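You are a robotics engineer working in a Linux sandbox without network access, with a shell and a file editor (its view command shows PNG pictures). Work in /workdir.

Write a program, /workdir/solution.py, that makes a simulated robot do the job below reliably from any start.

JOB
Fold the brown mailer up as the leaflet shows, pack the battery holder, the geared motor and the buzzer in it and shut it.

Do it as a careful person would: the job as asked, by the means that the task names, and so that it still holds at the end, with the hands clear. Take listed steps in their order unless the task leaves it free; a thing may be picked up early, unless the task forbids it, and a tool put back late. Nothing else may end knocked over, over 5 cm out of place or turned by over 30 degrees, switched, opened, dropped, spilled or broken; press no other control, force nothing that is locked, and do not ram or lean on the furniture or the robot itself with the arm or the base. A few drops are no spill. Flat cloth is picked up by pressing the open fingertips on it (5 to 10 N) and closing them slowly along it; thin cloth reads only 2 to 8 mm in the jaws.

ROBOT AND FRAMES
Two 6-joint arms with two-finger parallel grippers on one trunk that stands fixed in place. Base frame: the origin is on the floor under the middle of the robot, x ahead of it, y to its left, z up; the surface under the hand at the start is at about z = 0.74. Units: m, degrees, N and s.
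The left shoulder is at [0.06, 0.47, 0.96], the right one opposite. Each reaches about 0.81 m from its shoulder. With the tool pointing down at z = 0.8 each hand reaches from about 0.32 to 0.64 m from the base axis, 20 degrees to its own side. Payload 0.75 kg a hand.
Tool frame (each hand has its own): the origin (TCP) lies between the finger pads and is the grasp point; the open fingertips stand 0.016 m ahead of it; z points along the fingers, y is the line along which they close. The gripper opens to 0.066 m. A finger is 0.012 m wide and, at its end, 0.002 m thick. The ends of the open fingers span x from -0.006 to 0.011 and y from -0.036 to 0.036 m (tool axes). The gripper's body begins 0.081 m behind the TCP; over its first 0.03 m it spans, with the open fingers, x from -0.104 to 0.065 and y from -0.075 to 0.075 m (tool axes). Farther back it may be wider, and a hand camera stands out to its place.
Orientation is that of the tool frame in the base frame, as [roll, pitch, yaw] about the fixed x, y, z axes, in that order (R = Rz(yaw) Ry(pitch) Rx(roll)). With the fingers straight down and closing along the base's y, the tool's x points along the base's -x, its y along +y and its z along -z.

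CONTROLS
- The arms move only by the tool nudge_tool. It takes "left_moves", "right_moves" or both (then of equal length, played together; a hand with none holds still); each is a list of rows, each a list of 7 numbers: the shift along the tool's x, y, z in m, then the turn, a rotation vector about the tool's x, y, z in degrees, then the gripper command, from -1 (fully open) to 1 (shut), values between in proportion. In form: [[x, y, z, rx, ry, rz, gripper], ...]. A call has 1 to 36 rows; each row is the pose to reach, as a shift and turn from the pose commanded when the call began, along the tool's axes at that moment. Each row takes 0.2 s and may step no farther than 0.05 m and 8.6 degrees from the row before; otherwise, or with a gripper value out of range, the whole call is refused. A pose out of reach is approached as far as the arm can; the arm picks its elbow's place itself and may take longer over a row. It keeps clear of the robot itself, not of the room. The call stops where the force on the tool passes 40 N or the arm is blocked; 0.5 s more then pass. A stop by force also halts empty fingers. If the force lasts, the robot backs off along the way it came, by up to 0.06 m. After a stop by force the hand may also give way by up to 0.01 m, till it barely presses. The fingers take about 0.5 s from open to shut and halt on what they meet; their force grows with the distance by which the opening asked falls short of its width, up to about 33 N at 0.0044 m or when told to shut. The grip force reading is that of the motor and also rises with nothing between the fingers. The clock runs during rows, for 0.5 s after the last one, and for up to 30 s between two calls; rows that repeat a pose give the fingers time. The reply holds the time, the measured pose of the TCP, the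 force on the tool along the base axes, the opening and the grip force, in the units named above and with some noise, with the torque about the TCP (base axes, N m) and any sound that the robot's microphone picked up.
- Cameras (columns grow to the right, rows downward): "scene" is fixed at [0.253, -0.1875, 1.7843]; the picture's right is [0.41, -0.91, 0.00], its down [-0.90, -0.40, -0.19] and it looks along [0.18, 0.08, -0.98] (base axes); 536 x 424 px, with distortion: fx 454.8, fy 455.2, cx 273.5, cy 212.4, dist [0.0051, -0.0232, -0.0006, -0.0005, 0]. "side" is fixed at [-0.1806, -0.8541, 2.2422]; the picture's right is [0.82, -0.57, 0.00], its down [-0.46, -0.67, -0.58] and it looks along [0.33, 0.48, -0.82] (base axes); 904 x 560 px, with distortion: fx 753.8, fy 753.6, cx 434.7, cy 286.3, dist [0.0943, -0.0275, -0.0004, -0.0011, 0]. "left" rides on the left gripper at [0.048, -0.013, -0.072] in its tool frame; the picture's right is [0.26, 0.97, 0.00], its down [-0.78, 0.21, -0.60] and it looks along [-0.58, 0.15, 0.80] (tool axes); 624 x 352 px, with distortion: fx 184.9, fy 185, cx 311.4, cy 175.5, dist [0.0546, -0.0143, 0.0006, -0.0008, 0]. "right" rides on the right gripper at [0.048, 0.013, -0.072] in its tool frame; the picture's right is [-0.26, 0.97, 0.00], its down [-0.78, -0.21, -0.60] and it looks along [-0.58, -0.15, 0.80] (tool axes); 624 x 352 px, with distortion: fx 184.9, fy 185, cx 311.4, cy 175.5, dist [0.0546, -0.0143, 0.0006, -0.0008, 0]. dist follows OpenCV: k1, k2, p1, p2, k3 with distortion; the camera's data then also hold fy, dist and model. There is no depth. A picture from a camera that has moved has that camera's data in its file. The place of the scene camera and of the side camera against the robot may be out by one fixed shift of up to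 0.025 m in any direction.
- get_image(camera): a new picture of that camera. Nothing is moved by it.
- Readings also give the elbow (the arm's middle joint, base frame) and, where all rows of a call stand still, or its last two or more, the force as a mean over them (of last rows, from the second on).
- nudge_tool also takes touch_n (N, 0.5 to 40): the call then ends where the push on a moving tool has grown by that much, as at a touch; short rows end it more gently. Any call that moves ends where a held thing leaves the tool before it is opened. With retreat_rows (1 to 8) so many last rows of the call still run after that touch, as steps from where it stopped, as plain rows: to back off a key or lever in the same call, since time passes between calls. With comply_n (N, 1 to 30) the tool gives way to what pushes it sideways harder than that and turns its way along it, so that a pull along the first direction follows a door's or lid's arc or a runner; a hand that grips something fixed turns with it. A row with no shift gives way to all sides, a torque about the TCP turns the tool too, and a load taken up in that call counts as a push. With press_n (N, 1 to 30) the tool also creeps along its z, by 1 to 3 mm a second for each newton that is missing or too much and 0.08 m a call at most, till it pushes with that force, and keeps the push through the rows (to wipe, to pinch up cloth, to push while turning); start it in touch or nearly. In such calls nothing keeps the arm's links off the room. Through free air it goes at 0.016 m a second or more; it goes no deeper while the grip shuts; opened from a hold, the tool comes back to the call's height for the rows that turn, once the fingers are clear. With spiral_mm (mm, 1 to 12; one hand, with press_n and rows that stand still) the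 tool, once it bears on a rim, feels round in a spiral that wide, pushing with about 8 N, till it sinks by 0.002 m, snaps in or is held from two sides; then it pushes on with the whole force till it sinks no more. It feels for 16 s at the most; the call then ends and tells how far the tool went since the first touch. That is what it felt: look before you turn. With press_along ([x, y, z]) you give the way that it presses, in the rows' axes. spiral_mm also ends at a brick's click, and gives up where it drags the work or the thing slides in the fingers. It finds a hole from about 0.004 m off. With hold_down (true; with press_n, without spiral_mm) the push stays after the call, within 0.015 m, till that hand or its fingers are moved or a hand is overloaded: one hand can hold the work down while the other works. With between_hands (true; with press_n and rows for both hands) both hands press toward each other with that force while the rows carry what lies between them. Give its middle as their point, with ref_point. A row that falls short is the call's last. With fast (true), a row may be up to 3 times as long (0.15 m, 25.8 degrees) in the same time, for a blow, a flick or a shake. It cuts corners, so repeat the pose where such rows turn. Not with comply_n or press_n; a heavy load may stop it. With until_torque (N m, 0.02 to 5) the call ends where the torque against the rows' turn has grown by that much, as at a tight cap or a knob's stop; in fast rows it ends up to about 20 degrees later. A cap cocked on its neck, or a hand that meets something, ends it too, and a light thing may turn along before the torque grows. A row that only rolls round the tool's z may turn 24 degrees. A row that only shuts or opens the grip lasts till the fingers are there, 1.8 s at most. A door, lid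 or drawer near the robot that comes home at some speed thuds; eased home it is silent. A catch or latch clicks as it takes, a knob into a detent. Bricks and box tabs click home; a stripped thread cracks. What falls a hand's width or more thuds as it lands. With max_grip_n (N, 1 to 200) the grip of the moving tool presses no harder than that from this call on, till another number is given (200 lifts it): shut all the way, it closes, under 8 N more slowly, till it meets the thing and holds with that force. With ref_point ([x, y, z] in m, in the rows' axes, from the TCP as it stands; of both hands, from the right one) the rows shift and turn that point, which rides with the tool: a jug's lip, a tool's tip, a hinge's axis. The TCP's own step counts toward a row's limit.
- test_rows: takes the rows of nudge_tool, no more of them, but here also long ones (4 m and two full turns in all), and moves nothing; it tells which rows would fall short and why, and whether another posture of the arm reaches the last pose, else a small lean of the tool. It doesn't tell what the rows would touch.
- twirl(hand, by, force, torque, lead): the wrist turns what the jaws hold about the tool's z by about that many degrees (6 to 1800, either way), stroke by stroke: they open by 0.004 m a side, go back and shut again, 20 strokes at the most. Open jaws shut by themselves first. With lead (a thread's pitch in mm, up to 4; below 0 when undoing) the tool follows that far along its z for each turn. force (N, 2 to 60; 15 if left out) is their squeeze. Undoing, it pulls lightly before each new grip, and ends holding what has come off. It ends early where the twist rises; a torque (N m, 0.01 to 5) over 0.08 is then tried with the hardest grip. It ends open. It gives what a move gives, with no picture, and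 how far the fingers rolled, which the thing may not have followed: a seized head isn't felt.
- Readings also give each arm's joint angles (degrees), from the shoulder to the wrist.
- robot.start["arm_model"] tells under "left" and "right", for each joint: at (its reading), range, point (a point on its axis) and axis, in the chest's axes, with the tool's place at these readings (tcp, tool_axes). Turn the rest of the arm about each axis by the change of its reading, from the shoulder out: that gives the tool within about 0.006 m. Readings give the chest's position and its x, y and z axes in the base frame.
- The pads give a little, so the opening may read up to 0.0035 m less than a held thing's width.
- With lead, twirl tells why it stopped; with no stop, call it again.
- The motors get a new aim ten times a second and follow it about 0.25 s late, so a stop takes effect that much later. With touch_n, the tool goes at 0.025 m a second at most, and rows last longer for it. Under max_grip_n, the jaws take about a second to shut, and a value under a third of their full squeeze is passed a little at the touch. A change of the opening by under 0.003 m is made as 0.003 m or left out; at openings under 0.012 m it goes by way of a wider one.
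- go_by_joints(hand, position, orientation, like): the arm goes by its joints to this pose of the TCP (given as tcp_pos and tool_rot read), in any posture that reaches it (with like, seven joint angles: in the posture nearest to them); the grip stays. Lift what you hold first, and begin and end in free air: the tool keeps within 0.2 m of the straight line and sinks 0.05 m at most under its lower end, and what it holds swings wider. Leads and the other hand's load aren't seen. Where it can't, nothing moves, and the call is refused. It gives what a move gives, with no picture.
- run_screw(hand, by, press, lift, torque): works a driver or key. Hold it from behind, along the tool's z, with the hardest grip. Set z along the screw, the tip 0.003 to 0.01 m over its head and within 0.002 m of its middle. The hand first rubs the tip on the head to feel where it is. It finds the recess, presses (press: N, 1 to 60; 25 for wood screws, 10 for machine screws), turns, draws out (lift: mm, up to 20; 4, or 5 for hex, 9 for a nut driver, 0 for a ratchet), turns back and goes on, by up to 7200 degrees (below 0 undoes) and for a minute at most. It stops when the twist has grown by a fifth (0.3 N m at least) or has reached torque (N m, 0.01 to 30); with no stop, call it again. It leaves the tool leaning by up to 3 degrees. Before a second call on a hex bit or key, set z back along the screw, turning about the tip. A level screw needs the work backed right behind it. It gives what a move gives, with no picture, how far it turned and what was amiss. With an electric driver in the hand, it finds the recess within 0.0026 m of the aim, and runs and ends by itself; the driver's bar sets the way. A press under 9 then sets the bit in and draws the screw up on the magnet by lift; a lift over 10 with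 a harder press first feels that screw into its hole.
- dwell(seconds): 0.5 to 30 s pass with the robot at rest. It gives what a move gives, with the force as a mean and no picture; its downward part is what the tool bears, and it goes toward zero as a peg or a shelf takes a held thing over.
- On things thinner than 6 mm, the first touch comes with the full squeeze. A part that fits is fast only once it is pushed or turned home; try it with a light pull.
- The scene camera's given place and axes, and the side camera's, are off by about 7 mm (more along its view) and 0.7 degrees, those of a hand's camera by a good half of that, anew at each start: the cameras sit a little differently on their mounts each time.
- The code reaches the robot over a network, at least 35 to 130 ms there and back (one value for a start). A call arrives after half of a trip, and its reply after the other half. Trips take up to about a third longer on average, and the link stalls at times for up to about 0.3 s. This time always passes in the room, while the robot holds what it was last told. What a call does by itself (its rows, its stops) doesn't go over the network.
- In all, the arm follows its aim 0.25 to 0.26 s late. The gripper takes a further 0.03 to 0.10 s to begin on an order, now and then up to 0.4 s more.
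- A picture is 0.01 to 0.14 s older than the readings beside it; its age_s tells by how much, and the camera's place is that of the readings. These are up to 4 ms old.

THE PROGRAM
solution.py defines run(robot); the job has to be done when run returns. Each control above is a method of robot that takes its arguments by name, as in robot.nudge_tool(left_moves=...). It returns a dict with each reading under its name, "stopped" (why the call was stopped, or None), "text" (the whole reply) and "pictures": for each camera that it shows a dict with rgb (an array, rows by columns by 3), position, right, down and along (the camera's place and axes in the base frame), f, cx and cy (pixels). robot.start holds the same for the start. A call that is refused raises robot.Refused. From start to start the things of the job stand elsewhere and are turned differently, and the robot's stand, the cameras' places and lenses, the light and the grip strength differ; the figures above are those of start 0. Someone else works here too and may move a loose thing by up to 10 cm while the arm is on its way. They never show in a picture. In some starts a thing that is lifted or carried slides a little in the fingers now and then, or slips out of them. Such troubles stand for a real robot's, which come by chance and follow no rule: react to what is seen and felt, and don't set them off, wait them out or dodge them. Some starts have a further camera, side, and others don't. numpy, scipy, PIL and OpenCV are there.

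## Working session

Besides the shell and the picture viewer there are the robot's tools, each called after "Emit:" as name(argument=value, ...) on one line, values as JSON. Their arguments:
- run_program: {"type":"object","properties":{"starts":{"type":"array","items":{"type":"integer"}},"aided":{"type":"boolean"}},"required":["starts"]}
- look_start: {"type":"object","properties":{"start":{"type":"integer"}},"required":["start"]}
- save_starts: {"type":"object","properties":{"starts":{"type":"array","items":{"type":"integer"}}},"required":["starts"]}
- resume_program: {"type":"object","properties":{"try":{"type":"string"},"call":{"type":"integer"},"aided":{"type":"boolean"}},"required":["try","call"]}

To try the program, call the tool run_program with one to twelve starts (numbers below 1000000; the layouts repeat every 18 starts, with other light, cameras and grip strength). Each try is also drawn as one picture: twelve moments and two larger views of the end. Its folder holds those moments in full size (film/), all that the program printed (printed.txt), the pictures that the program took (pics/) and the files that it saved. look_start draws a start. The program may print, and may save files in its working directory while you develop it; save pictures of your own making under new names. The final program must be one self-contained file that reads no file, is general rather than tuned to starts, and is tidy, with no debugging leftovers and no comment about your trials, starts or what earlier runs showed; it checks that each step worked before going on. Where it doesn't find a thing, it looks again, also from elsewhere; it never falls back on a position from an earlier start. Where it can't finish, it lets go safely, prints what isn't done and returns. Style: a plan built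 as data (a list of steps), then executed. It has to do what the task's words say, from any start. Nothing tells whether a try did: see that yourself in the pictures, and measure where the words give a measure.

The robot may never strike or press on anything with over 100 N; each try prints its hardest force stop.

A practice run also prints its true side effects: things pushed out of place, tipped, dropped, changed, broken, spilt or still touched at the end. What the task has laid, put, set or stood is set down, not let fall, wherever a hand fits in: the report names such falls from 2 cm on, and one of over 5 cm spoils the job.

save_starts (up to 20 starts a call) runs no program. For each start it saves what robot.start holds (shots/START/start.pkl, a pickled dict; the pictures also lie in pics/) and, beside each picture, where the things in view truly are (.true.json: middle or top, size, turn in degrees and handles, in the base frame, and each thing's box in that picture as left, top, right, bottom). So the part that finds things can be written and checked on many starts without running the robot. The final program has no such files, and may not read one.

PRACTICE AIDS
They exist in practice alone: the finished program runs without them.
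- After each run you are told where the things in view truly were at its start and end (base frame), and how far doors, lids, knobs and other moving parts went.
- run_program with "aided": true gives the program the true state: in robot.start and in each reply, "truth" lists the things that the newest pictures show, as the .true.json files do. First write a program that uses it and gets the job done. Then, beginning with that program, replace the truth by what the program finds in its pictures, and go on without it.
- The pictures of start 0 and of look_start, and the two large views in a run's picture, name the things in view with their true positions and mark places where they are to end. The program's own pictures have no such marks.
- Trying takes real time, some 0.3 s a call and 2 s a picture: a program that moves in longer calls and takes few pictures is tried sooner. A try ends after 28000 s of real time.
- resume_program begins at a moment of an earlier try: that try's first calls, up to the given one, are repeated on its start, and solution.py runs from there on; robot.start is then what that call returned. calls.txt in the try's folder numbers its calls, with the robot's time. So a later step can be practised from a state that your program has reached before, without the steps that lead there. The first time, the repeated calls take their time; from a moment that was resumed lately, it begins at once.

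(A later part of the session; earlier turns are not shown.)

```bash
cd /workdir; cat src/00_head.py src/10_card.py src/40_arm.py
```

```text
"""Folds the brown mailer, packs the battery holder, the geared motor and the buzzer in it, and shuts it.

The job is the list of steps that build_plan() returns; execute() runs each step until its check holds.
Card springs back to about 0.6 of a fold that was held for a while, so creases are over-folded and held.

The box frame has its origin under the middle of the mailer's base, X to the right, Y toward the lid, Z up.
Lengths are in metres and forces in newtons. Crease angles and tool leans are in degrees, the rest in radians.
"""
import re
from collections import namedtuple
from contextlib import contextmanager, suppress
from functools import partial
from itertools import product

import cv2
import numpy as np
from scipy.spatial.transform import Rotation

TABLE = 0.74
HANDS = ('left', 'right')
OWN = {'left': -1, 'right': 1}
OTHER = {'left': 'right', 'right': 'left'}
EX, EY, EZ = np.eye(3)


class Trouble(Exception):
    """A move or a look that did not go as meant."""


# ---------------------------------------------------------------- geometry

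def sind(a):
    return np.sin(np.radians(a))


def cosd(a):
    return np.cos(np.radians(a))


def unit(v):
    return np.asarray(v, float) / (np.linalg.norm(v) + 1e-12)


def ry(a):
    c, s = np.cos(a), np.sin(a)
    return np.array([[c, 0, s], [0, 1, 0], [-s, 0, c]])


def rz(a):
    c, s = np.cos(a), np.sin(a)
    return np.array([[c, -s, 0], [s, c, 0], [0, 0, 1]])


def turn(vector):
    return cv2.Rodrigues(np.array(vector, float))[0]


def pose(R=np.eye(3), p=(0, 0, 0)):
    T = np.eye(4)
    T[:3, :3], T[:3, 3] = R, p
    return T


def inv(T):
    return pose(T[:3, :3].T, -T[:3, :3].T @ T[:3, 3])


def apply(T, points):
    return np.asarray(points, float) @ T[:3, :3].T + T[:3, 3]


def exp6(v):
    return pose(turn(v[3:]), v[:3])


def log6(T):
    return np.r_[T[:3, 3], Rotation.from_matrix(T[:3, :3]).as_rotvec()]


def flat(x, y, yaw):
    """A frame that lies on the table."""
    return pose(rz(yaw), [x, y, TABLE])


def heading(T):
    return np.arctan2(T[1, 0], T[0, 0])


def between(A, B, share):
    """The frame on the table that lies this share of the way from A to B."""
    x, y = A[:2, 3] + share * (B[:2, 3] - A[:2, 3])
    return flat(x, y, heading(A) + share * heading(inv(A) @ B))


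def close(A, B, metres, degrees):
    return np.linalg.norm(A[:2, 3] - B[:2, 3]) < metres and abs(np.degrees(heading(inv(A) @ B))) < degrees


def solve(residual, x, sigma, scale):
    """Robust least squares from x on, with a prior of spread sigma about zero."""
    prior = 1 / np.asarray(sigma, float) ** 2
    for k in range(4):
        r = residual(x)
        if k % 2 == 0:
            J = np.stack([(residual(x + e) - r) / 1e-6 for e in 1e-6 * np.eye(len(x))], 1)
        w = 1 / (1 + (r / scale) ** 2)
        x = x - np.linalg.solve(J.T @ (J * w[:, None]) + np.diag(prior), J.T @ (w * r) + prior * x)
    return x


# ---------------------------------------------------------------- the mailer's shape

MID = 0.0015                       # half the card's thickness
WALL_Y, WALL_HEIGHT = 0.059, 0.068  # the creases of the front and back walls, and the walls' height
SIDE_X, INNER_X, SIDE_END = 0.0983, 0.1732, 0.24
TUCK_Y, TUCK_END = 0.241, 0.303

Panel = namedtuple('Panel', 'parent pin axis outline')


def cut_panels():
    """The panels of the flat blank, each with the crease by which it hangs on its parent."""
    def mirrored(half):
        return np.r_[half, (np.array(half) * [-1, 1])[::-1]]

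    cuts = {  # millimetres: parent, a point of the crease, the way the panel lies from it, outline
        'base': (None, (0, 0), (0, 0), mirrored([(98.3, -59), (98.3, 59)])),
        'front': ('base', (0, -59), (0, -1), mirrored([(3, -116.5), (9, -121), (11, -127), (95, -127), (95, -59)])),
        'back': ('base', (0, 59), (0, 1), mirrored([(95, 59), (95, 127)])),
        'lid': ('back', (0, 127), (0, 1), mirrored([(87.5, 127), (87.5, 241)])),
        'tuck': ('lid', (0, 241), (0, 1), mirrored([(81.5, 241), (81.5, 288), (77, 298), (66, 303)]))}
    ear = np.array([(95, 62), (145, 62), (148, 65), (148, 111.5), (124, 124), (95, 124.5)])
    right_half = {
        'outer': ('base', 98.3, [(98.3, -60), (166.3, -60), (166.3, 60), (98.3, 60)]),
        'top': ('outer', 166.3, [(166.3, -57), (173.2, -57), (173.2, 57), (166.3, 57)]),
        'inner': ('top', 173.2, [(173.2, -57), (240, -53), (240, 53), (173.2, 57)]),
        'front ear': ('front', 95, (ear * [1, -1])[::-1]),
        'back ear': ('back', 95, ear),
        'wing': ('lid', 87.5, [(87.5, 130), (100, 132.5), (113, 141), (128, 156), (144, 180), (144.3, 213),
                               (87.5, 236)])}
    for (side, s), (name, (parent, x, outline)) in product(OWN.items(), right_half.items()):
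        parent = f'{side} {parent}' if parent in right_half else parent
        cuts[f'{side} {name}'] = (parent, (s * x, 0), (s, 0), (np.array(outline) * [s, 1])[::s])
    return {name: Panel(parent, np.r_[np.array(pin) * 1e-3, MID], np.cross([*lies, 0], EZ), outline * 1e-3)
            for name, (parent, pin, lies, outline) in cuts.items()}


PANELS = cut_panels()
NAMES = list(PANELS)
CREASES = NAMES[1:]
CORNERS = np.concatenate([np.c_[p.outline, np.zeros(len(p.outline))] for p in PANELS.values()])


def lineage(name):
    return [] if name == 'base' else [name] + lineage(PANELS[name].parent)


CARRIES = np.array([[crease in lineage(name) for crease in CREASES] for name in NAMES])


def frames(angles):
    """Where each panel of the flat blank goes in the box frame at these crease angles."""
    out = {'base': np.eye(4)}
    for name in CREASES:
        parent, pin, axis, _ = PANELS[name]
        R = turn(axis * np.radians(angles.get(name, 0.0)))
        out[name] = out[parent] @ pose(R, pin - R @ pin)
    return out


def outside(name, angles, x, y, gap=0.0):
    """The point that stands gap off a panel's outer face, at (x, y) of the flat blank."""
    return apply(frames(angles)[name], [x, y, -gap])


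def draw_blank(B, pixel, shape):
    """A picture of the flat blank at B that holds each panel's number, and -1 beside it."""
    picture = np.full(shape, -1, np.int16)
    for i, panel in enumerate(PANELS.values()):
        outline = pixel(panel.outline @ B[:2, :2].T + B[:2, 3])
        cv2.fillPoly(picture, [np.round(8 * outline).astype(np.int32)], i, shift=3)
    return picture


LABELS = draw_blank(np.eye(4), lambda p: p * 1e3 + 350, (700, 700))


def panel_at(points):
    cell = np.clip(np.round(points * 1e3 + 350), 0, 699).astype(int)
    return LABELS[cell[..., 1], cell[..., 0]]


# ---------------------------------------------------------------- the arms

SHOULDER = {'left': np.array([0.06, 0.47, 0.96]), 'right': np.array([0.06, -0.47, 0.96])}
UPPER_ARM, FOREARM, HAND = np.array([0.06, 0, 0.3]), 0.3, 0.1997
JOINT_AXES = (2, 1, 1, 2, 1, 2)
JOINT_SIGNS = {'left': np.array([-1, 1, 1, -1, 1, -1]), 'right': np.ones(6)}
JOINT_LOW, JOINT_HIGH = np.radians([[-174, -103, 3, -174, -104, -174], [174, 69, 177, 174, 125, 174]])
MASSES = [(1, 0.8, (0.02, 0, 0.21)), (2, 0.32, (0, 0, 0.1)), (3, 0.41, (0, 0, -0.05)), (4, 0.115, (0, 0, 0.04)),
          (5, 0.85, (-0.015, 0, -0.105))]                       # joint, kilograms, place in the joint's frame
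SAG = np.radians([0, 0.14, 0.11, 0.55, 0.15, 0])                # for each N m of the arm's weight
GIVE = np.radians([0.75, 0.15, 0.16, 0.8, 0.35, 2.0])           # for each N m that the tool exerts
PLAY = np.radians([0.12, 0.1, 0.42, 0.18, 0.2, 0.22])           # by how much friction keeps a joint short
PLAY_UNDER_LOAD = np.radians([0, 0.075, 0, 0, 0, 0])
FLAW_SPREAD = np.repeat([0.003, 0.005, 0.005, 0.008, 0.015, 0.06], 3)   # stand, camera mount and joint zeros
OPEN, TIP = 0.066, np.array([0.0035, 0, 0.0153])
REACH, CLEAR_OF_TRUNK = 0.58, 0.26                              # the wrist's greatest radius and its least x


def chain(hand, q):
    """The frame after each joint; the last is the tool's."""
    R, axes = np.eye(3), []
    for angle, axis in zip(q, JOINT_AXES):
        R = R @ (rz if axis == 2 else ry)(angle)
        axes.append(R)
    elbow = SHOULDER[hand] + axes[1] @ UPPER_ARM
    wrist = elbow + axes[2][:, 2] * FOREARM
    return list(map(pose, axes, (SHOULDER[hand], SHOULDER[hand], elbow, wrist, wrist, wrist + R[:, 2] * HAND)))


def joints_for(hand, T, near):
    """The joint angles nearest to near that put the tool at T, or None."""
    wrist = T[:3, 3] - T[:3, 2] * HAND - SHOULDER[hand]
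    a, b, d = np.linalg.norm(UPPER_ARM), FOREARM, np.linalg.norm(wrist)
    if d >= a + b:
        return None
    crook = np.arctan2(UPPER_ARM[0], UPPER_ARM[2])
    q1 = np.arctan2(wrist[1], wrist[0])
    q2 = np.arctan2(np.hypot(*wrist[:2]), wrist[2]) - np.arccos((a * a + d * d - b * b) / (2 * a * d)) - crook
    q3 = np.pi - np.arccos((a * a + b * b - d * d) / (2 * a * b)) + crook
    M = (rz(q1) @ ry(q2 + q3)).T @ T[:3, :3]
    postures = np.array([[q1, q2, q3, np.arctan2(s * M[1, 2], s * M[0, 2]), s * np.arccos(np.clip(M[2, 2], -1, 1)),
                          np.arctan2(s * M[2, 1], -s * M[2, 0])] for s in (1, -1)])
    change = (postures - near + np.pi) % (2 * np.pi) - np.pi
    return near + change[np.abs(change).sum(1).argmin()]


def within_limits(q, margin=0.0):
    return q is not None and (q > JOINT_LOW + margin).all() and (q < JOINT_HIGH - margin).all()


def joint_torques(hand, q, push):
    """The torques on the joints from the arm's weight, and those that make the tool exert the wrench push."""
    links = chain(hand, q)
    weight, load = np.zeros((2, 6))
    for j, (T, k) in enumerate(zip(links, JOINT_AXES)):
        axis, origin = T[:3, k], T[:3, 3]
        moment = sum(mass * (apply(links[i], place) - origin) for i, mass, place in MASSES if i >= j)
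        weight[j] = 9.81 * (moment[0] * axis[1] - moment[1] * axis[0])
        load[j] = axis @ (np.cross(links[-1][:3, 3] - origin, push[:3]) + push[3:])
    return weight, load


Stop = namedtuple('Stop', 'T width push')


def way(azimuth, dip):
    return np.array([cosd(dip) * cosd(azimuth), cosd(dip) * sind(azimuth), -sind(dip)])


def inward(dip):
    return way(180, dip)


def stop(hand, B, tip, along, x_hint=-EY, width=0.0, finger=None, push=(0, 0, 0)):
    """A place on a hand's way, given in the frame B with X toward the hand's own side.

    tip is where the fingertips are, or the one that lies toward finger; push is the force that they exert.
    """
    mirror = np.array([OWN[hand], 1, 1])
    z = unit(mirror * along)
    y = unit(np.cross(z, mirror * x_hint))
    offset = TIP if finger is None else TIP + EY * np.sign(y @ (mirror * finger)) * (width / 2 + 0.001)
    T = B @ pose(np.c_[np.cross(y, z), y, z], mirror * tip) @ pose(p=-offset)
    force = B[:3, :3] @ (mirror * push)
    return Stop(T, width, np.r_[force, np.cross(T[:3, :3] @ offset, force)])


class Arm:
    """One arm's readings, its flaws as the survey found them, and what it was last told."""

    def __init__(self, hand, start):
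        self.hand, self.flaws, self.finger_marks = hand, np.zeros(18), []
        self.lag, self.opening = np.zeros(6), OPEN
        self.take(start)
        self.halt()
        self.trail = [self.row()]               # the rows played since it left free air, in step with the other arm's
        self.given_mount = inv(self.read) @ View(start['pictures'][hand]).given

    def take(self, reply):
        rotation = Rotation.from_euler('xyz', reply[f'{self.hand}_tool_rot'], degrees=True)
        self.read = pose(rotation.as_matrix(), reply[f'{self.hand}_tcp_pos'])
        self.width = reply[f'{self.hand}_grip_width']
        rough = np.radians(np.delete(reply[f'{self.hand}_joint angles'], 2)) * JOINT_SIGNS[self.hand]
        fine = joints_for(self.hand, self.read, rough)
        self.q = fine if fine is not None and np.abs(fine - rough).max() < 0.02 else rough

    def halt(self):
        """After a stop the measured pose counts as commanded, and the motors keep their lead over it."""
        self.command, self.aim, self.strained = self.read, self.q, self.q
        self.push, self.bias = np.zeros((2, 6))
        self.kept = self.lead(joint_torques(self.hand, self.q, self.push)[0])

    def lead(self, weight):
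        """How far the motors have to aim beyond the joints, against weight and friction."""
        return (PLAY + PLAY_UNDER_LOAD * np.abs(weight)) * self.lag - SAG * weight

    def stand(self, flaws):
        return pose(p=SHOULDER[self.hand]) @ exp6(flaws[:6]) @ pose(p=-SHOULDER[self.hand])

    def tool(self, q=None, flaws=None):
        """Where the tool truly is at these joint readings."""
        flaws = self.flaws if flaws is None else flaws
        return self.stand(flaws) @ chain(self.hand, (self.q if q is None else q) + flaws[12:])[-1]

    def mount(self, flaws=None):
        return self.given_mount @ exp6((self.flaws if flaws is None else flaws)[6:12])

    def joints(self, T, near):
        q = joints_for(self.hand, inv(self.stand(self.flaws)) @ T, near + self.flaws[12:])
        return None if q is None else q - self.flaws[12:]

    def order(self, q, push):
        """Sets the command that brings the joints to q against weight and friction, with the tool exerting push."""
        weight, load = joint_torques(self.hand, q, push)
        strained = q + GIVE * load
        self.lag = np.clip(self.lag + (strained - self.strained) / np.radians(0.1), -1, 1)
        self.aim, self.strained, self.push = q, strained, push
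        self.command = chain(self.hand, strained + self.lead(weight) - self.kept + self.bias)[-1]

    def moves(self, rows):
        """Orders these rows, and returns them in the form that nudge_tool takes."""
        back, moves = inv(self.command), []
        for row in rows:
            self.order(row[:6], row[7:])
            self.opening, move = row[6], log6(back @ self.command)
            moves.append(np.r_[move[:3], np.degrees(move[3:]), np.clip(1 - 2 * row[6] / OPEN, -1, 1)].tolist())
        return moves

    def shifted(self, by, width=None):
        """The stop that lies this far from the present aim, without any push."""
        return Stop(pose(p=by) @ self.tool(self.aim), self.opening if width is None else width, np.zeros(6))

    def row(self):
        return np.r_[self.aim, self.opening, self.push]

    def in_free_air(self):
        self.trail, self.bias = [self.row()] * len(self.trail), np.zeros(6)

    def line(self, q, T, n):
        """Joint aims for n even steps from q to T; the hand rolls the long way round where the short one is barred."""
        A = self.tool(q)
        lean = Rotation.align_vectors([T[:3, 2]], [A[:3, 2]])[0].as_rotvec()
        roll = heading((turn(lean) @ A[:3, :3]).T @ T[:3, :3])
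        shares, path = np.arange(1, n + 1) / n, []
        for k in shares:
            q = self.joints(pose(turn(lean * k) @ A[:3, :3] @ rz(roll * k), A[:3, 3] + (T - A)[:3, 3] * k), q)
            if q is None:
                raise Trouble(f'a place is beyond the reach of the {self.hand} hand')
            path.append(q)
        path = np.array(path)
        path[:, 5] -= shares * 2 * np.pi * np.round(q[5] / (2 * np.pi))
        if not within_limits(path):
            raise Trouble(f'a joint of the {self.hand} arm would pass its limit')
        return path

    def rows(self, stops, step):
        """Rows of joint aims, opening and push along straight lines through the stops."""
        rows = [self.row()]
        for T, width, push in [stops] if isinstance(stops, Stop) else stops:
            q, had, wanted = rows[-1][:6], rows[-1][6:], np.r_[width, push]
            eighth = log6(inv(self.tool(q)) @ self.tool(self.line(q, T, 8)[0]))
            n = 1 + int(max(8 * np.linalg.norm(eighth[:3]) / step, 8 * np.linalg.norm(eighth[3:]) / np.radians(6),
                            abs(width - had[0]) / 0.02, np.linalg.norm(push[:3] - had[1:4]) / 4))
            rows.extend(np.c_[self.line(q, T, n), np.linspace(had, wanted, n + 1)[1:]])
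        return np.array(rows[1:])


def drawn_out(rows, n):
    """n rows at even steps along these."""
    old, new = np.linspace(0, 1, len(rows)), np.linspace(0, 1, n)
    return np.stack([np.interp(new, old, column) for column in np.transpose(rows)], 1)


class Rig:
    """The robot's controls, and what is known of the things on the table."""

    def __init__(self, robot):
        self.robot = robot
        self.arms = {hand: Arm(hand, robot.start) for hand in HANDS}
        self.clicks = 0
        self.scene = None                       # the scene camera's true pose
        self.table = None                       # lines that bound the part of the table that is known to be free
        self.sideways = self.bench = None       # the two places at which the box is worked on
        self.B, self.angles = None, {}          # the box frame and the crease angles
        self.unsure, self.locked = [], set()    # creases that have moved since the last look, and that cannot move
        self.things, self.packed = {}, {}       # where each thing lies on the table, and its slot in the box

    def expect(self, angles):
        """Notes the angles at which creases should come to rest, for the next look to test."""
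        self.angles.update(angles)
        self.unsure = [name for name in CREASES if name in angles or name in self.unsure]

    def take(self, reply):
        """Notes a reply's readings. Returns why the call ended early, if it did."""
        self.clicks += reply['text'].count('click')
        why = reply['stopped'] or ''.join(re.findall('.*out of reach.*', reply['text']))
        for arm in self.arms.values():
            arm.take(reply)
            if why:
                arm.halt()
        return why

    @contextmanager
    def ordering(self):
        """Takes back what was noted of an order if the robot refuses it."""
        before = [vars(arm).copy() for arm in self.arms.values()]
        try:
            yield
        except self.robot.Refused as refusal:
            for arm, state in zip(self.arms.values(), before):
                vars(arm).update(state)
            raise Trouble(str(refusal)) from None

    def jump(self, hand, q):
        """Moves by the joints, in free air. This also ends the lead that a stop has left in the motors."""
        arm = self.arms[hand]
        with self.ordering():
            arm.bias, arm.kept = np.zeros((2, 6))
            arm.order(q, np.zeros(6))
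            why = self.take(self.robot.go_by_joints(
                hand=hand, position=arm.command[:3, 3].tolist(),
                orientation=Rotation.from_matrix(arm.command[:3, :3]).as_euler('xyz', degrees=True).tolist(),
                like=np.insert(np.degrees(q * JOINT_SIGNS[hand]), 2, 0).tolist()))
        arm.in_free_air()
        if why:
            raise Trouble(why)

    def play(self, paths, **options):
        """Plays the hands' rows together, the shorter path drawn out to the length of the longer.

        Card that springs off the fingers stops a call as a lost thing does; both hands then go on from there.
        """
        n, hands, done, stops = max(map(len, paths.values())), list(paths), 0, 0
        rows = {hand: drawn_out([arm.row(), *paths.get(hand, [])], n + 1) for hand, arm in self.arms.items()}
        while done < n:
            with self.ordering():
                moves = {f'{hand}_moves': self.arms[hand].moves(rows[hand][done + 1:][:36]) for hand in hands}
                why = self.take(self.robot.nudge_tool(**moves, **options))
            reached = done + 36
            if why:
                last = done + max(map(int, re.findall(r'row (\d+)', why)), default=0)
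                reached = min(range(max(last - 3, done), min(last + 1, n)),
                              key=lambda k: sum(np.abs(rows[hand][k, :6] - self.arms[hand].q).sum() for hand in hands))
            for hand, arm in self.arms.items():
                arm.trail.extend(rows[hand][done + 1:reached + 1])
            done = reached
            if why:
                hands, stops = HANDS, stops + 1
                if 'left the tool' not in why or stops > 4:
                    raise Trouble(why)

    def retrace(self):
        """Takes both hands back into free air by the way they came."""
        trails = {hand: np.array(arm.trail[::-1]) for hand, arm in self.arms.items()}
        n = 2 + max(np.flatnonzero(np.diff(trail, axis=0).any(1)).max(initial=0) for trail in trails.values())
        self.play({hand: np.r_[np.linspace(self.arms[hand].row(), trail[0], 5), trail[:n]]
                   for hand, trail in trails.items()})

    def both(self, stops, step=0.01, **options):
        self.play({hand: self.arms[hand].rows(own, step) for hand, own in stops.items()}, **options)

    def go(self, hand, stops, step=0.01, **options):
        self.both({hand: stops}, step, **options)

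    def fly(self, stops):
        """A quick move through free air, with the grip's full force allowed again."""
        arms = [self.arms[hand] for hand in stops]
        for arm in arms:
            arm.in_free_air()
        self.both(stops, 0.03, max_grip_n=200)
        for arm in arms:
            arm.in_free_air()
            if arm.kept.any() and arm.tool()[2, 3] > TABLE + 0.08:
                self.jump(arm.hand, arm.aim)

    def swing(self, hand, q):
        """Moves along a straight line in the joints, and rests at its end."""
        arm = self.arms[hand]
        tools = [arm.tool(on_the_way) for on_the_way in np.linspace(arm.aim, q, 21)]
        steps = np.array([log6(inv(A) @ B) for A, B in zip(tools, tools[1:])]).reshape(-1, 2, 3)
        n = 1 + int(20 * (np.linalg.norm(steps, axis=2) / [0.032, np.radians(6.5)]).max())
        last = np.r_[q, OPEN, np.zeros(6)]
        self.play({hand: np.r_[np.linspace(arm.row(), last, n + 1)[1:], [last, last]]})
        arm.in_free_air()

    def settle(self, hand, tolerance=0.001, tries=2):
        """Takes up what friction has left between a free hand and its aim."""
        arm = self.arms[hand]
        for _ in range(tries):
            if np.linalg.norm((arm.tool() - arm.tool(arm.aim))[:3, 3]) < tolerance:
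                return
            short = arm.aim - arm.q
            off = np.abs(short) > np.radians([0.06, 0.06, 0.08, 0.2, 0.12, 0.4])
            arm.bias = arm.bias + np.where(off & (np.sign(short) * arm.lag >= 0.5), 0.9 * short, 0)
            arm.lag = np.where(off, np.sign(short), arm.lag)
            self.play({hand: [arm.row()] * 2})

    def wait(self, seconds):
        self.take(self.robot.dwell(seconds=seconds))

    def look(self, camera):
        view = View(self.robot.get_image(camera=camera)['pictures'][camera])
        if camera in HANDS:
            arm = self.arms[camera]
            q = joints_for(camera, view.given @ inv(arm.given_mount), arm.q)
            arm.q = arm.q if q is None else q
            view.T = arm.tool() @ arm.mount()
        elif self.scene is not None:
            view.T = self.scene
        return view
```

```bash
cd /workdir; cat src/70_fold.py
```

```text
# ---------------------------------------------------------------- holding the box

def post(rig, hand, x_hint=-EY):
    """Where a hand waits beside the box, with its camera on it; it waits higher if the lid points its way."""
    if -OWN[hand] * rig.B[1, 1] > 0.7:
        return stop(hand, squared(rig.B), [0.33, 0, 0.27], inward(65), x_hint, OPEN)
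    return stop(hand, squared(rig.B), [0.24, 0, 0.11], inward(50), x_hint, OPEN)


def watch(rig):
    rig.fly({hand: post(rig, hand) for hand in HANDS})
    see(rig)


def pin(rig, hand, X, Y, dip, x_hint=-EY, width=0.0):
    """Holds the card down on the table with the fingertips."""
    def at(height, force=0):
        return stop(hand, squared(rig.B), [X, Y, height], inward(dip), x_hint, width, push=-force * EZ)

    rig.fly({hand: at(0.05)})
    confirm(rig)
    rig.go(hand, at(0.012), 0.02)
    rig.go(hand, [at(0.0045), at(0.0038, 23)], 0.004)
    confirm(rig, OTHER[hand])


def pin_side(rig, hand):
    """Pins a flat side panel with both fingertips, so that the box cannot turn."""
    rig.fly({hand: post(rig, hand, EX)})
    pin(rig, hand, 0.158, 0, 46, EX, OPEN)


def unpin(rig, hand, height=0.05):
    rig.go(hand, [rig.arms[hand].shifted(up * EZ) for up in (0.001, height)], 0.015)


def on_front(hand, B, X, dip, width=0.0, height=0.038, wall=90, lift=0.0, force=0.0):
    """The fingers astride the front wall, which stands at the angle wall."""
    upward = np.array([0, -cosd(wall), sind(wall)])
    return stop(hand, B, [X, -WALL_Y, MID + lift] + height * upward, -sind(dip) * upward - cosd(dip) * EX, EX, width,
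                push=-force * EZ)


def take_front(rig, hand, at, squeeze):
    """Grips the front wall from above; at gives the hand's stops for a place of the box."""
    rig.fly({hand: at(rig.B, width=0.04, height=0.09)})
    confirm(rig, OTHER[hand])
    rig.go(hand, at(rig.B, width=0.04), 0.015)
    rig.settle(hand)
    rig.go(hand, [at(rig.B)] * 4, max_grip_n=squeeze)


def leave_front(rig, hand, at, B):
    rig.go(hand, [at(B), at(B, width=0.03), at(B, width=0.03), at(B, width=0.03, height=0.09)], 0.02, max_grip_n=200)


# ---------------------------------------------------------------- the front and back walls

def ray(angle):
    return np.array([cosd(angle), 0, sind(angle)])


def scooping(hand, W, X, Y, height):
    """The lower of the open fingers close over the table, to slide under a raised edge."""
    return stop(hand, W, [X, Y, height], inward(40), width=OPEN, finger=EX)


def under_flap(hand, W, crease, length, Y, angle, dip, depth, force, width):
    """The lower finger behind a flap that stands at this angle, its tip by depth within the flap's edge."""
    tip = [crease, Y, MID] + length * ray(angle) - depth * ray(max(angle, dip - 6)) - 0.0028 * ray(angle + 90)
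    return stop(hand, W, tip, inward(dip), width=width, finger=EX, push=force * ray(angle + 90))


def pry_tuck(rig, hand):
    """Levers the tuck up, one fingertip on the lid and one at the edge, so that a finger can get under it."""
    def at(lean, width, force=0, up=0.0):
        return stop(hand, squared(rig.B), [TUCK_Y - 0.002, 0, 2 * MID + up], inward(88.3 + lean), width=0.064,
                    finger=-EX, push=-force * EZ)._replace(width=width)

    rig.fly({hand: at(0, OPEN, up=0.05)})
    confirm(rig, hand)
    rig.go(hand, at(0, OPEN, up=0.012), 0.02)
    rig.go(hand, at(0, OPEN, up=0.004), 0.004)
    rig.settle(hand, 0.0005, 3)
    rig.go(hand, [at(0, OPEN), at(0, OPEN, 20)], 0.003)
    rig.go(hand, [at(0, 0, 20)] * 2, max_grip_n=13)
    rig.expect({'tuck': 9})
    rig.go(hand, [at(12, 0, 16), at(34, 0, 16)], 0.004)
    rig.go(hand, [at(12, 0, 16), at(12, OPEN, 10), at(12, OPEN), at(12, OPEN, up=0.04)])
    see(rig)


def raise_back(rig):
    """Carries the tuck's edge up and over, so that the lid levers the back wall off the table."""
    def carrying(angle, force):
        dip, depth = np.interp(angle, [0, 30, 110], [40, 26, 20]), np.interp(angle, [30, 70], [0.019, 0.03])
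        return under_flap(hand, W, WALL_Y, TUCK_END - WALL_Y, 0, angle, dip, depth, force, OPEN)

    hand = lid_side(rig)
    if rig.angles['tuck'] < 8:
        pry_tuck(rig, hand)
    if outside('tuck', rig.angles, 0, TUCK_END)[2] < 0.004:
        raise Trouble('the tuck did not come up')
    pin(rig, OTHER[hand], 0.015, 0, 58)
    W = squared(rig.B)
    rig.fly({hand: scooping(hand, W, 0.335, 0, 0.025)})
    rig.go(hand, scooping(hand, W, 0.312, 0, 0.0025), 0.02)
    rig.settle(hand)
    rig.go(hand, scooping(hand, W, 0.286, 0, 0.0025))
    rig.expect({'back': 52, 'lid': 1, 'tuck': 12})
    rig.go(hand, [carrying(angle, 1.7) for angle in range(6, 111, 8)], 0.015)
    rig.wait(8)
    rig.go(hand, [carrying(angle, 0) for angle in range(102, 39, -10)], 0.025)
    unpin(rig, OTHER[hand])
    rig.fly({hand: rig.arms[hand].shifted(0.09 * rig.B[:3, 1])})
    watch(rig)


def fold_front(rig):
    """Rocks the box back by its lid, gets a finger under the front wall and folds that over."""
    def on_lid(length, angle):
        return stop(holder, squared(rig.B), WALL_Y * EX + length * ray(slope + angle), inward(95))

    def folding(angle, force):
        dip, width = np.interp(angle, [15, 90, 150], [40, 28, 30]), np.interp(angle, [30, 90], [OPEN, 0.03])
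        return under_flap(hand, squared(rig.B), WALL_Y, WALL_HEIGHT, -0.04, angle, dip, 0.018, force, width)

    def low(X, height):
        return scooping(hand, squared(rig.B), X, -0.04, height)

    holder = lid_side(rig)
    hand = OTHER[holder]
    slope = rig.angles['back'] + 0.72 * rig.angles['lid']
    rig.fly({hand: [low(0.2, 0.09), low(0.18, 0.02)], holder: [on_lid(0.28, 12), on_lid(0.22, 9)]})
    confirm(rig)
    rig.go(holder, on_lid(0.22, -9), 0.008)
    rig.go(hand, [low(0.145, 0.005), low(0.108, 0.005)])
    rig.go(holder, on_lid(0.22, 9))
    rig.angles['front'] = 11
    pin(rig, holder, 0.011, 0.014, 76)
    rig.expect({'front': 87})
    rig.go(hand, [folding(angle, 6) for angle in range(15, 151, 15)], 0.006)
    rig.wait(30)
    rig.go(hand, [folding(angle, 0) for angle in range(135, 74, -15)] + [low(0.16, 0.07)], 0.012)
    unpin(rig, holder, 0.2)
    watch(rig)


def carry_to_bench(rig):
    """Lifts the box by its front wall and sets it down with the lid away from the robot."""
    hand = OTHER[lid_side(rig)]
    at = partial(on_front, hand, X=0, dip=90, wall=rig.angles['front'])
    rig.fly({hand: stop(hand, squared(rig.B), [0.16, -0.04, 0.12], -EZ, width=0.04)})
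    take_front(rig, hand, at, 20)
    rig.go(hand, [at(between(rig.B, rig.bench, share), lift=0.012) for share in np.linspace(0, 1, 5)], 0.012)
    rig.B = rig.bench
    rig.go(hand, at(rig.B), 0.005)
    leave_front(rig, hand, at, rig.B)
    rig.fly({hand: post(rig, hand, EX)})
    watch(rig)


def fold_back(rig):
    """Pushes the lid over from behind, close to the back wall, until that wall will stand upright."""
    def behind(angle, force=0, gap=0.0, out=0.0):
        X, Y, off, azimuth, dip = (np.interp(angle, [45, 95, 120, 145], values) for values in (
            (0.11, 0.09, 0.075, 0.075), (0.164, 0.154, 0.144, 0.144), (0.01, 0.004, 0.003, 0.003),
            (198, 205, 205, 195), (9, 12, 20, 30)))
        angles = {'back': angle, 'lid': np.interp(angle, [120, 146], [lid + 4, 2]) if force else lid}
        return stop(hand, rig.B, outside('lid', angles, X + out, Y, off + gap), way(azimuth, dip), -EZ,
                    push=force * frames(angles)['lid'][:3, 2])

    hand = lid_hand(rig)
    pin_side(rig, OTHER[hand])
    first, lid = rig.angles['back'], rig.angles['lid']
    rig.fly({hand: [post(rig, hand, EX), behind(first, gap=0.012, out=0.07), behind(first, gap=0.012)]})
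    rig.expect({'back': 84, 'lid': lid})
    rig.go(hand, [behind(angle, 4) for angle in np.linspace(first, 146, 11)[1:]], 0.012)
    rig.wait(30)
    rig.go(hand, [behind(angle) for angle in range(130, 69, -15)] + [behind(70, out=0.09)], 0.02)
    unpin(rig, OTHER[hand])
    watch(rig)


# ---------------------------------------------------------------- the ears and the sides

def sweep_flap(rig, hand, name, at, force):
    """Over-folds an upright flap with the side of the shut fingers; at gives their stop for each of its angles."""
    first = rig.angles[name]
    rig.fly({hand: [at(first, gap=0.013, out=0.05), at(first, gap=0.013)]})
    rig.expect({name: 92})
    rig.go(hand, [at(angle, force) for angle in np.linspace(first, 150, 13)[1:]], 0.008)
    rig.wait(30)
    rig.go(hand, [at(angle) for angle in (135, 120, 100, 78)] + [at(78, out=0.07)], 0.02)


def finger_gap(angle):
    """How far the fingertips' middle stands off an upright flap that they touch."""
    return np.interp(angle, [0, 30, 90, 150], [0.009, 0.005, 0.0005, 0.004])


def fold_ears(rig, hand):
    def at(wall, angle, force=0, gap=0.0, out=0.0):
        name = f'right {wall} ear'
        angles = {wall: rig.angles[wall], name: angle}
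        Y, azimuth = (0.0705, 180 - 0.08 * angle) if wall == 'back' else (-0.0705, 186)
        tip = outside(name, angles, 0.138, Y, finger_gap(angle) + gap) + out * np.array([1, 0, 0.6])
        return stop(hand, rig.B, tip, way(azimuth, 38), push=force * frames(angles)[name][:3, 2])

    pin_side(rig, OTHER[hand])
    for wall in ('back', 'front'):
        if rig.angles[f'{hand} {wall} ear'] < EAR_FOLDED:
            sweep_flap(rig, hand, f'{hand} {wall} ear', partial(at, wall), 3)
    unpin(rig, OTHER[hand])
    watch(rig)


def on_inner(outer, top, inner, X, Y, gap=0.001):
    return outside('right inner', {'right outer': outer, 'right top': top, 'right inner': inner}, X, Y, gap)


def prebend_side(rig, hand):
    """With a finger under the side's end, stands the side up, bends its inner wall over, and lets it spring back."""
    def raising(angle):
        dip, width = np.interp(angle, [10, 96], [40, 28]), np.interp(angle, [30, 90], [OPEN, 0.04])
        return under_flap(hand, rig.B, SIDE_X, SIDE_END - SIDE_X, -0.02, angle, dip, 0.025, 2, width)

    rig.expect({f'{hand} outer': 45, f'{hand} top': 35})
    rig.go(hand, [raising(angle) for angle in range(8, 97, 8)], 0.012)
    rig.go(hand, [stop(hand, rig.B, on_inner(90, roll / 2, roll / 2, 0.213, -0.02, 0.0015), inward(28), width=0.04,
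                       finger=EX, push=3 * ray(180 + roll)) for roll in (30, 45, 60, 75, 85)], 0.008)
    rig.wait(5)
    rig.go(hand, [stop(hand, rig.B, on_inner(outer, top, 0, 0.205, 0.004), inward(28))
                  for outer, top in ((90, 80), (90, 80), (70, 60), (48, 42), (30, 30))])


def seat_back(rig, hand):
    """Nudges the back wall upright by the lid's wing, for the side can only close over an ear that stands square."""
    def at(X, Y):
        return stop(hand, rig.B, [X, Y, 0.125], inward(25))

    rig.go(hand, [at(0.23, 0.02), at(0.18, 0.117), at(0.125, 0.117)], 0.02)
    rig.go(hand, at(0.125, 0.047), 0.006)
    rig.go(hand, [at(0.125, 0.09), at(0.17, 0.09), at(0.23, 0.02)], 0.015)
    rig.expect({'back': 85})


def roll_side(rig, hand):
    """Rolls the inner wall over the ears and down, then squeezes and rocks it until its tabs click into the base.

    Returns the hand's way out of the box.
    """
    def astride(outer, roll, gap=0.0, shut=False, lean=0, up=0.0, out=0.0):
        top = np.interp(roll, [0, 30, 105], [0, 20, 90])
        X, Y = np.interp(roll, [60, 180], [0.034, 0.054]), np.interp(roll, [60, 180], [0.004, 0.012])
        tip = on_inner(outer, top, roll - top, INNER_X + X, Y, 0.001 + gap)
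        dip = np.interp(roll, [50, 90, 130, 160], [34, 56, 82, 96]) - lean
        width = 0.06 if outer < 90 else min((0.1008 + gap - tip[0]) / sind(dip) - 0.002, 0.064)
        skew = np.interp(dip, [55, 80], [0, 35])
        return stop(hand, rig.B, tip + [out, 0, up] + shut * width / 2 * way(0, 90 - dip),
                    cosd(skew) * inward(dip) + sind(skew) * EY, width=0.0 if shut else width, finger=-EX)

    rig.clicks = 0
    rig.go(hand, [astride(28, 28), astride(45, 40)], 0.012)
    rig.expect({f'{hand} outer': 55, f'{hand} top': 50, f'{hand} inner': 50})
    rig.go(hand, [astride(60, 45), astride(75, 50), astride(89.9, 54)], 0.006)
    rig.go(hand, [astride(90, roll) for roll in (65, 78, 90, 103, 116, 130, 145, 160, 166)], 0.006)
    rig.go(hand, [astride(90, 172, shut=True)] * 4, max_grip_n=200)
    for lean in (8, 16, 0, 16, 0, 20, 0):
        if rig.clicks < 2:
            rig.go(hand, [astride(90, 178, shut=True, lean=lean)] * 2)
    if not rig.clicks:
        raise Trouble('the tabs did not click home')
    square = {'front': 90, 'back': 90, f'{hand} front ear': 90, f'{hand} back ear': 90,
              f'{hand} outer': 90, f'{hand} top': 81, f'{hand} inner': 99}
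    rig.angles.update(square)
    rig.locked |= set(square) - {'front', 'back'}
    rig.unsure = []
    free = partial(astride, 90, 180, gap=0.01, lean=7)
    rig.go(hand, [astride(90, 180, shut=True, lean=7), free()])
    return [free(), free(up=0.075), free(up=0.085, out=0.08)]


def fold_side(rig, hand):
    """One hand holds the box by its front wall, and lifts it to let the other under the flat side."""
    holder = OTHER[hand]
    at, low = partial(on_front, holder, X=0.035, dip=66, height=0.04), partial(scooping, hand, rig.bench, Y=-0.02)
    rig.fly({holder: post(rig, holder, EX)})
    take_front(rig, holder, at, 20)
    rig.go(holder, [at(rig.B, lift=0.024), at(rig.bench, lift=0.024)], 0.008)
    rig.B = rig.bench
    rig.angles['front'] = 89
    lies_flat = rig.angles[f'{hand} outer'] < 25
    if lies_flat:
        rig.fly({hand: [low(0.28, height=0.03), low(0.275, height=0.012)]})
        rig.go(hand, [low(0.255, height=0.007), low(0.22, height=0.007)])
        rig.angles[f'{hand} outer'] += 6
    rig.go(holder, [at(rig.bench), at(rig.bench, force=10)], 0.005)
    confirm(rig, hand)
    if lies_flat:
        prebend_side(rig, hand)
    if f'{holder} inner' not in rig.locked:
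        seat_back(rig, hand)
    way_out = roll_side(rig, hand)
    leave_front(rig, holder, at, rig.bench)
    rig.fly({holder: post(rig, holder, EX)})
    rig.go(hand, way_out, 0.015)
    watch(rig)
```

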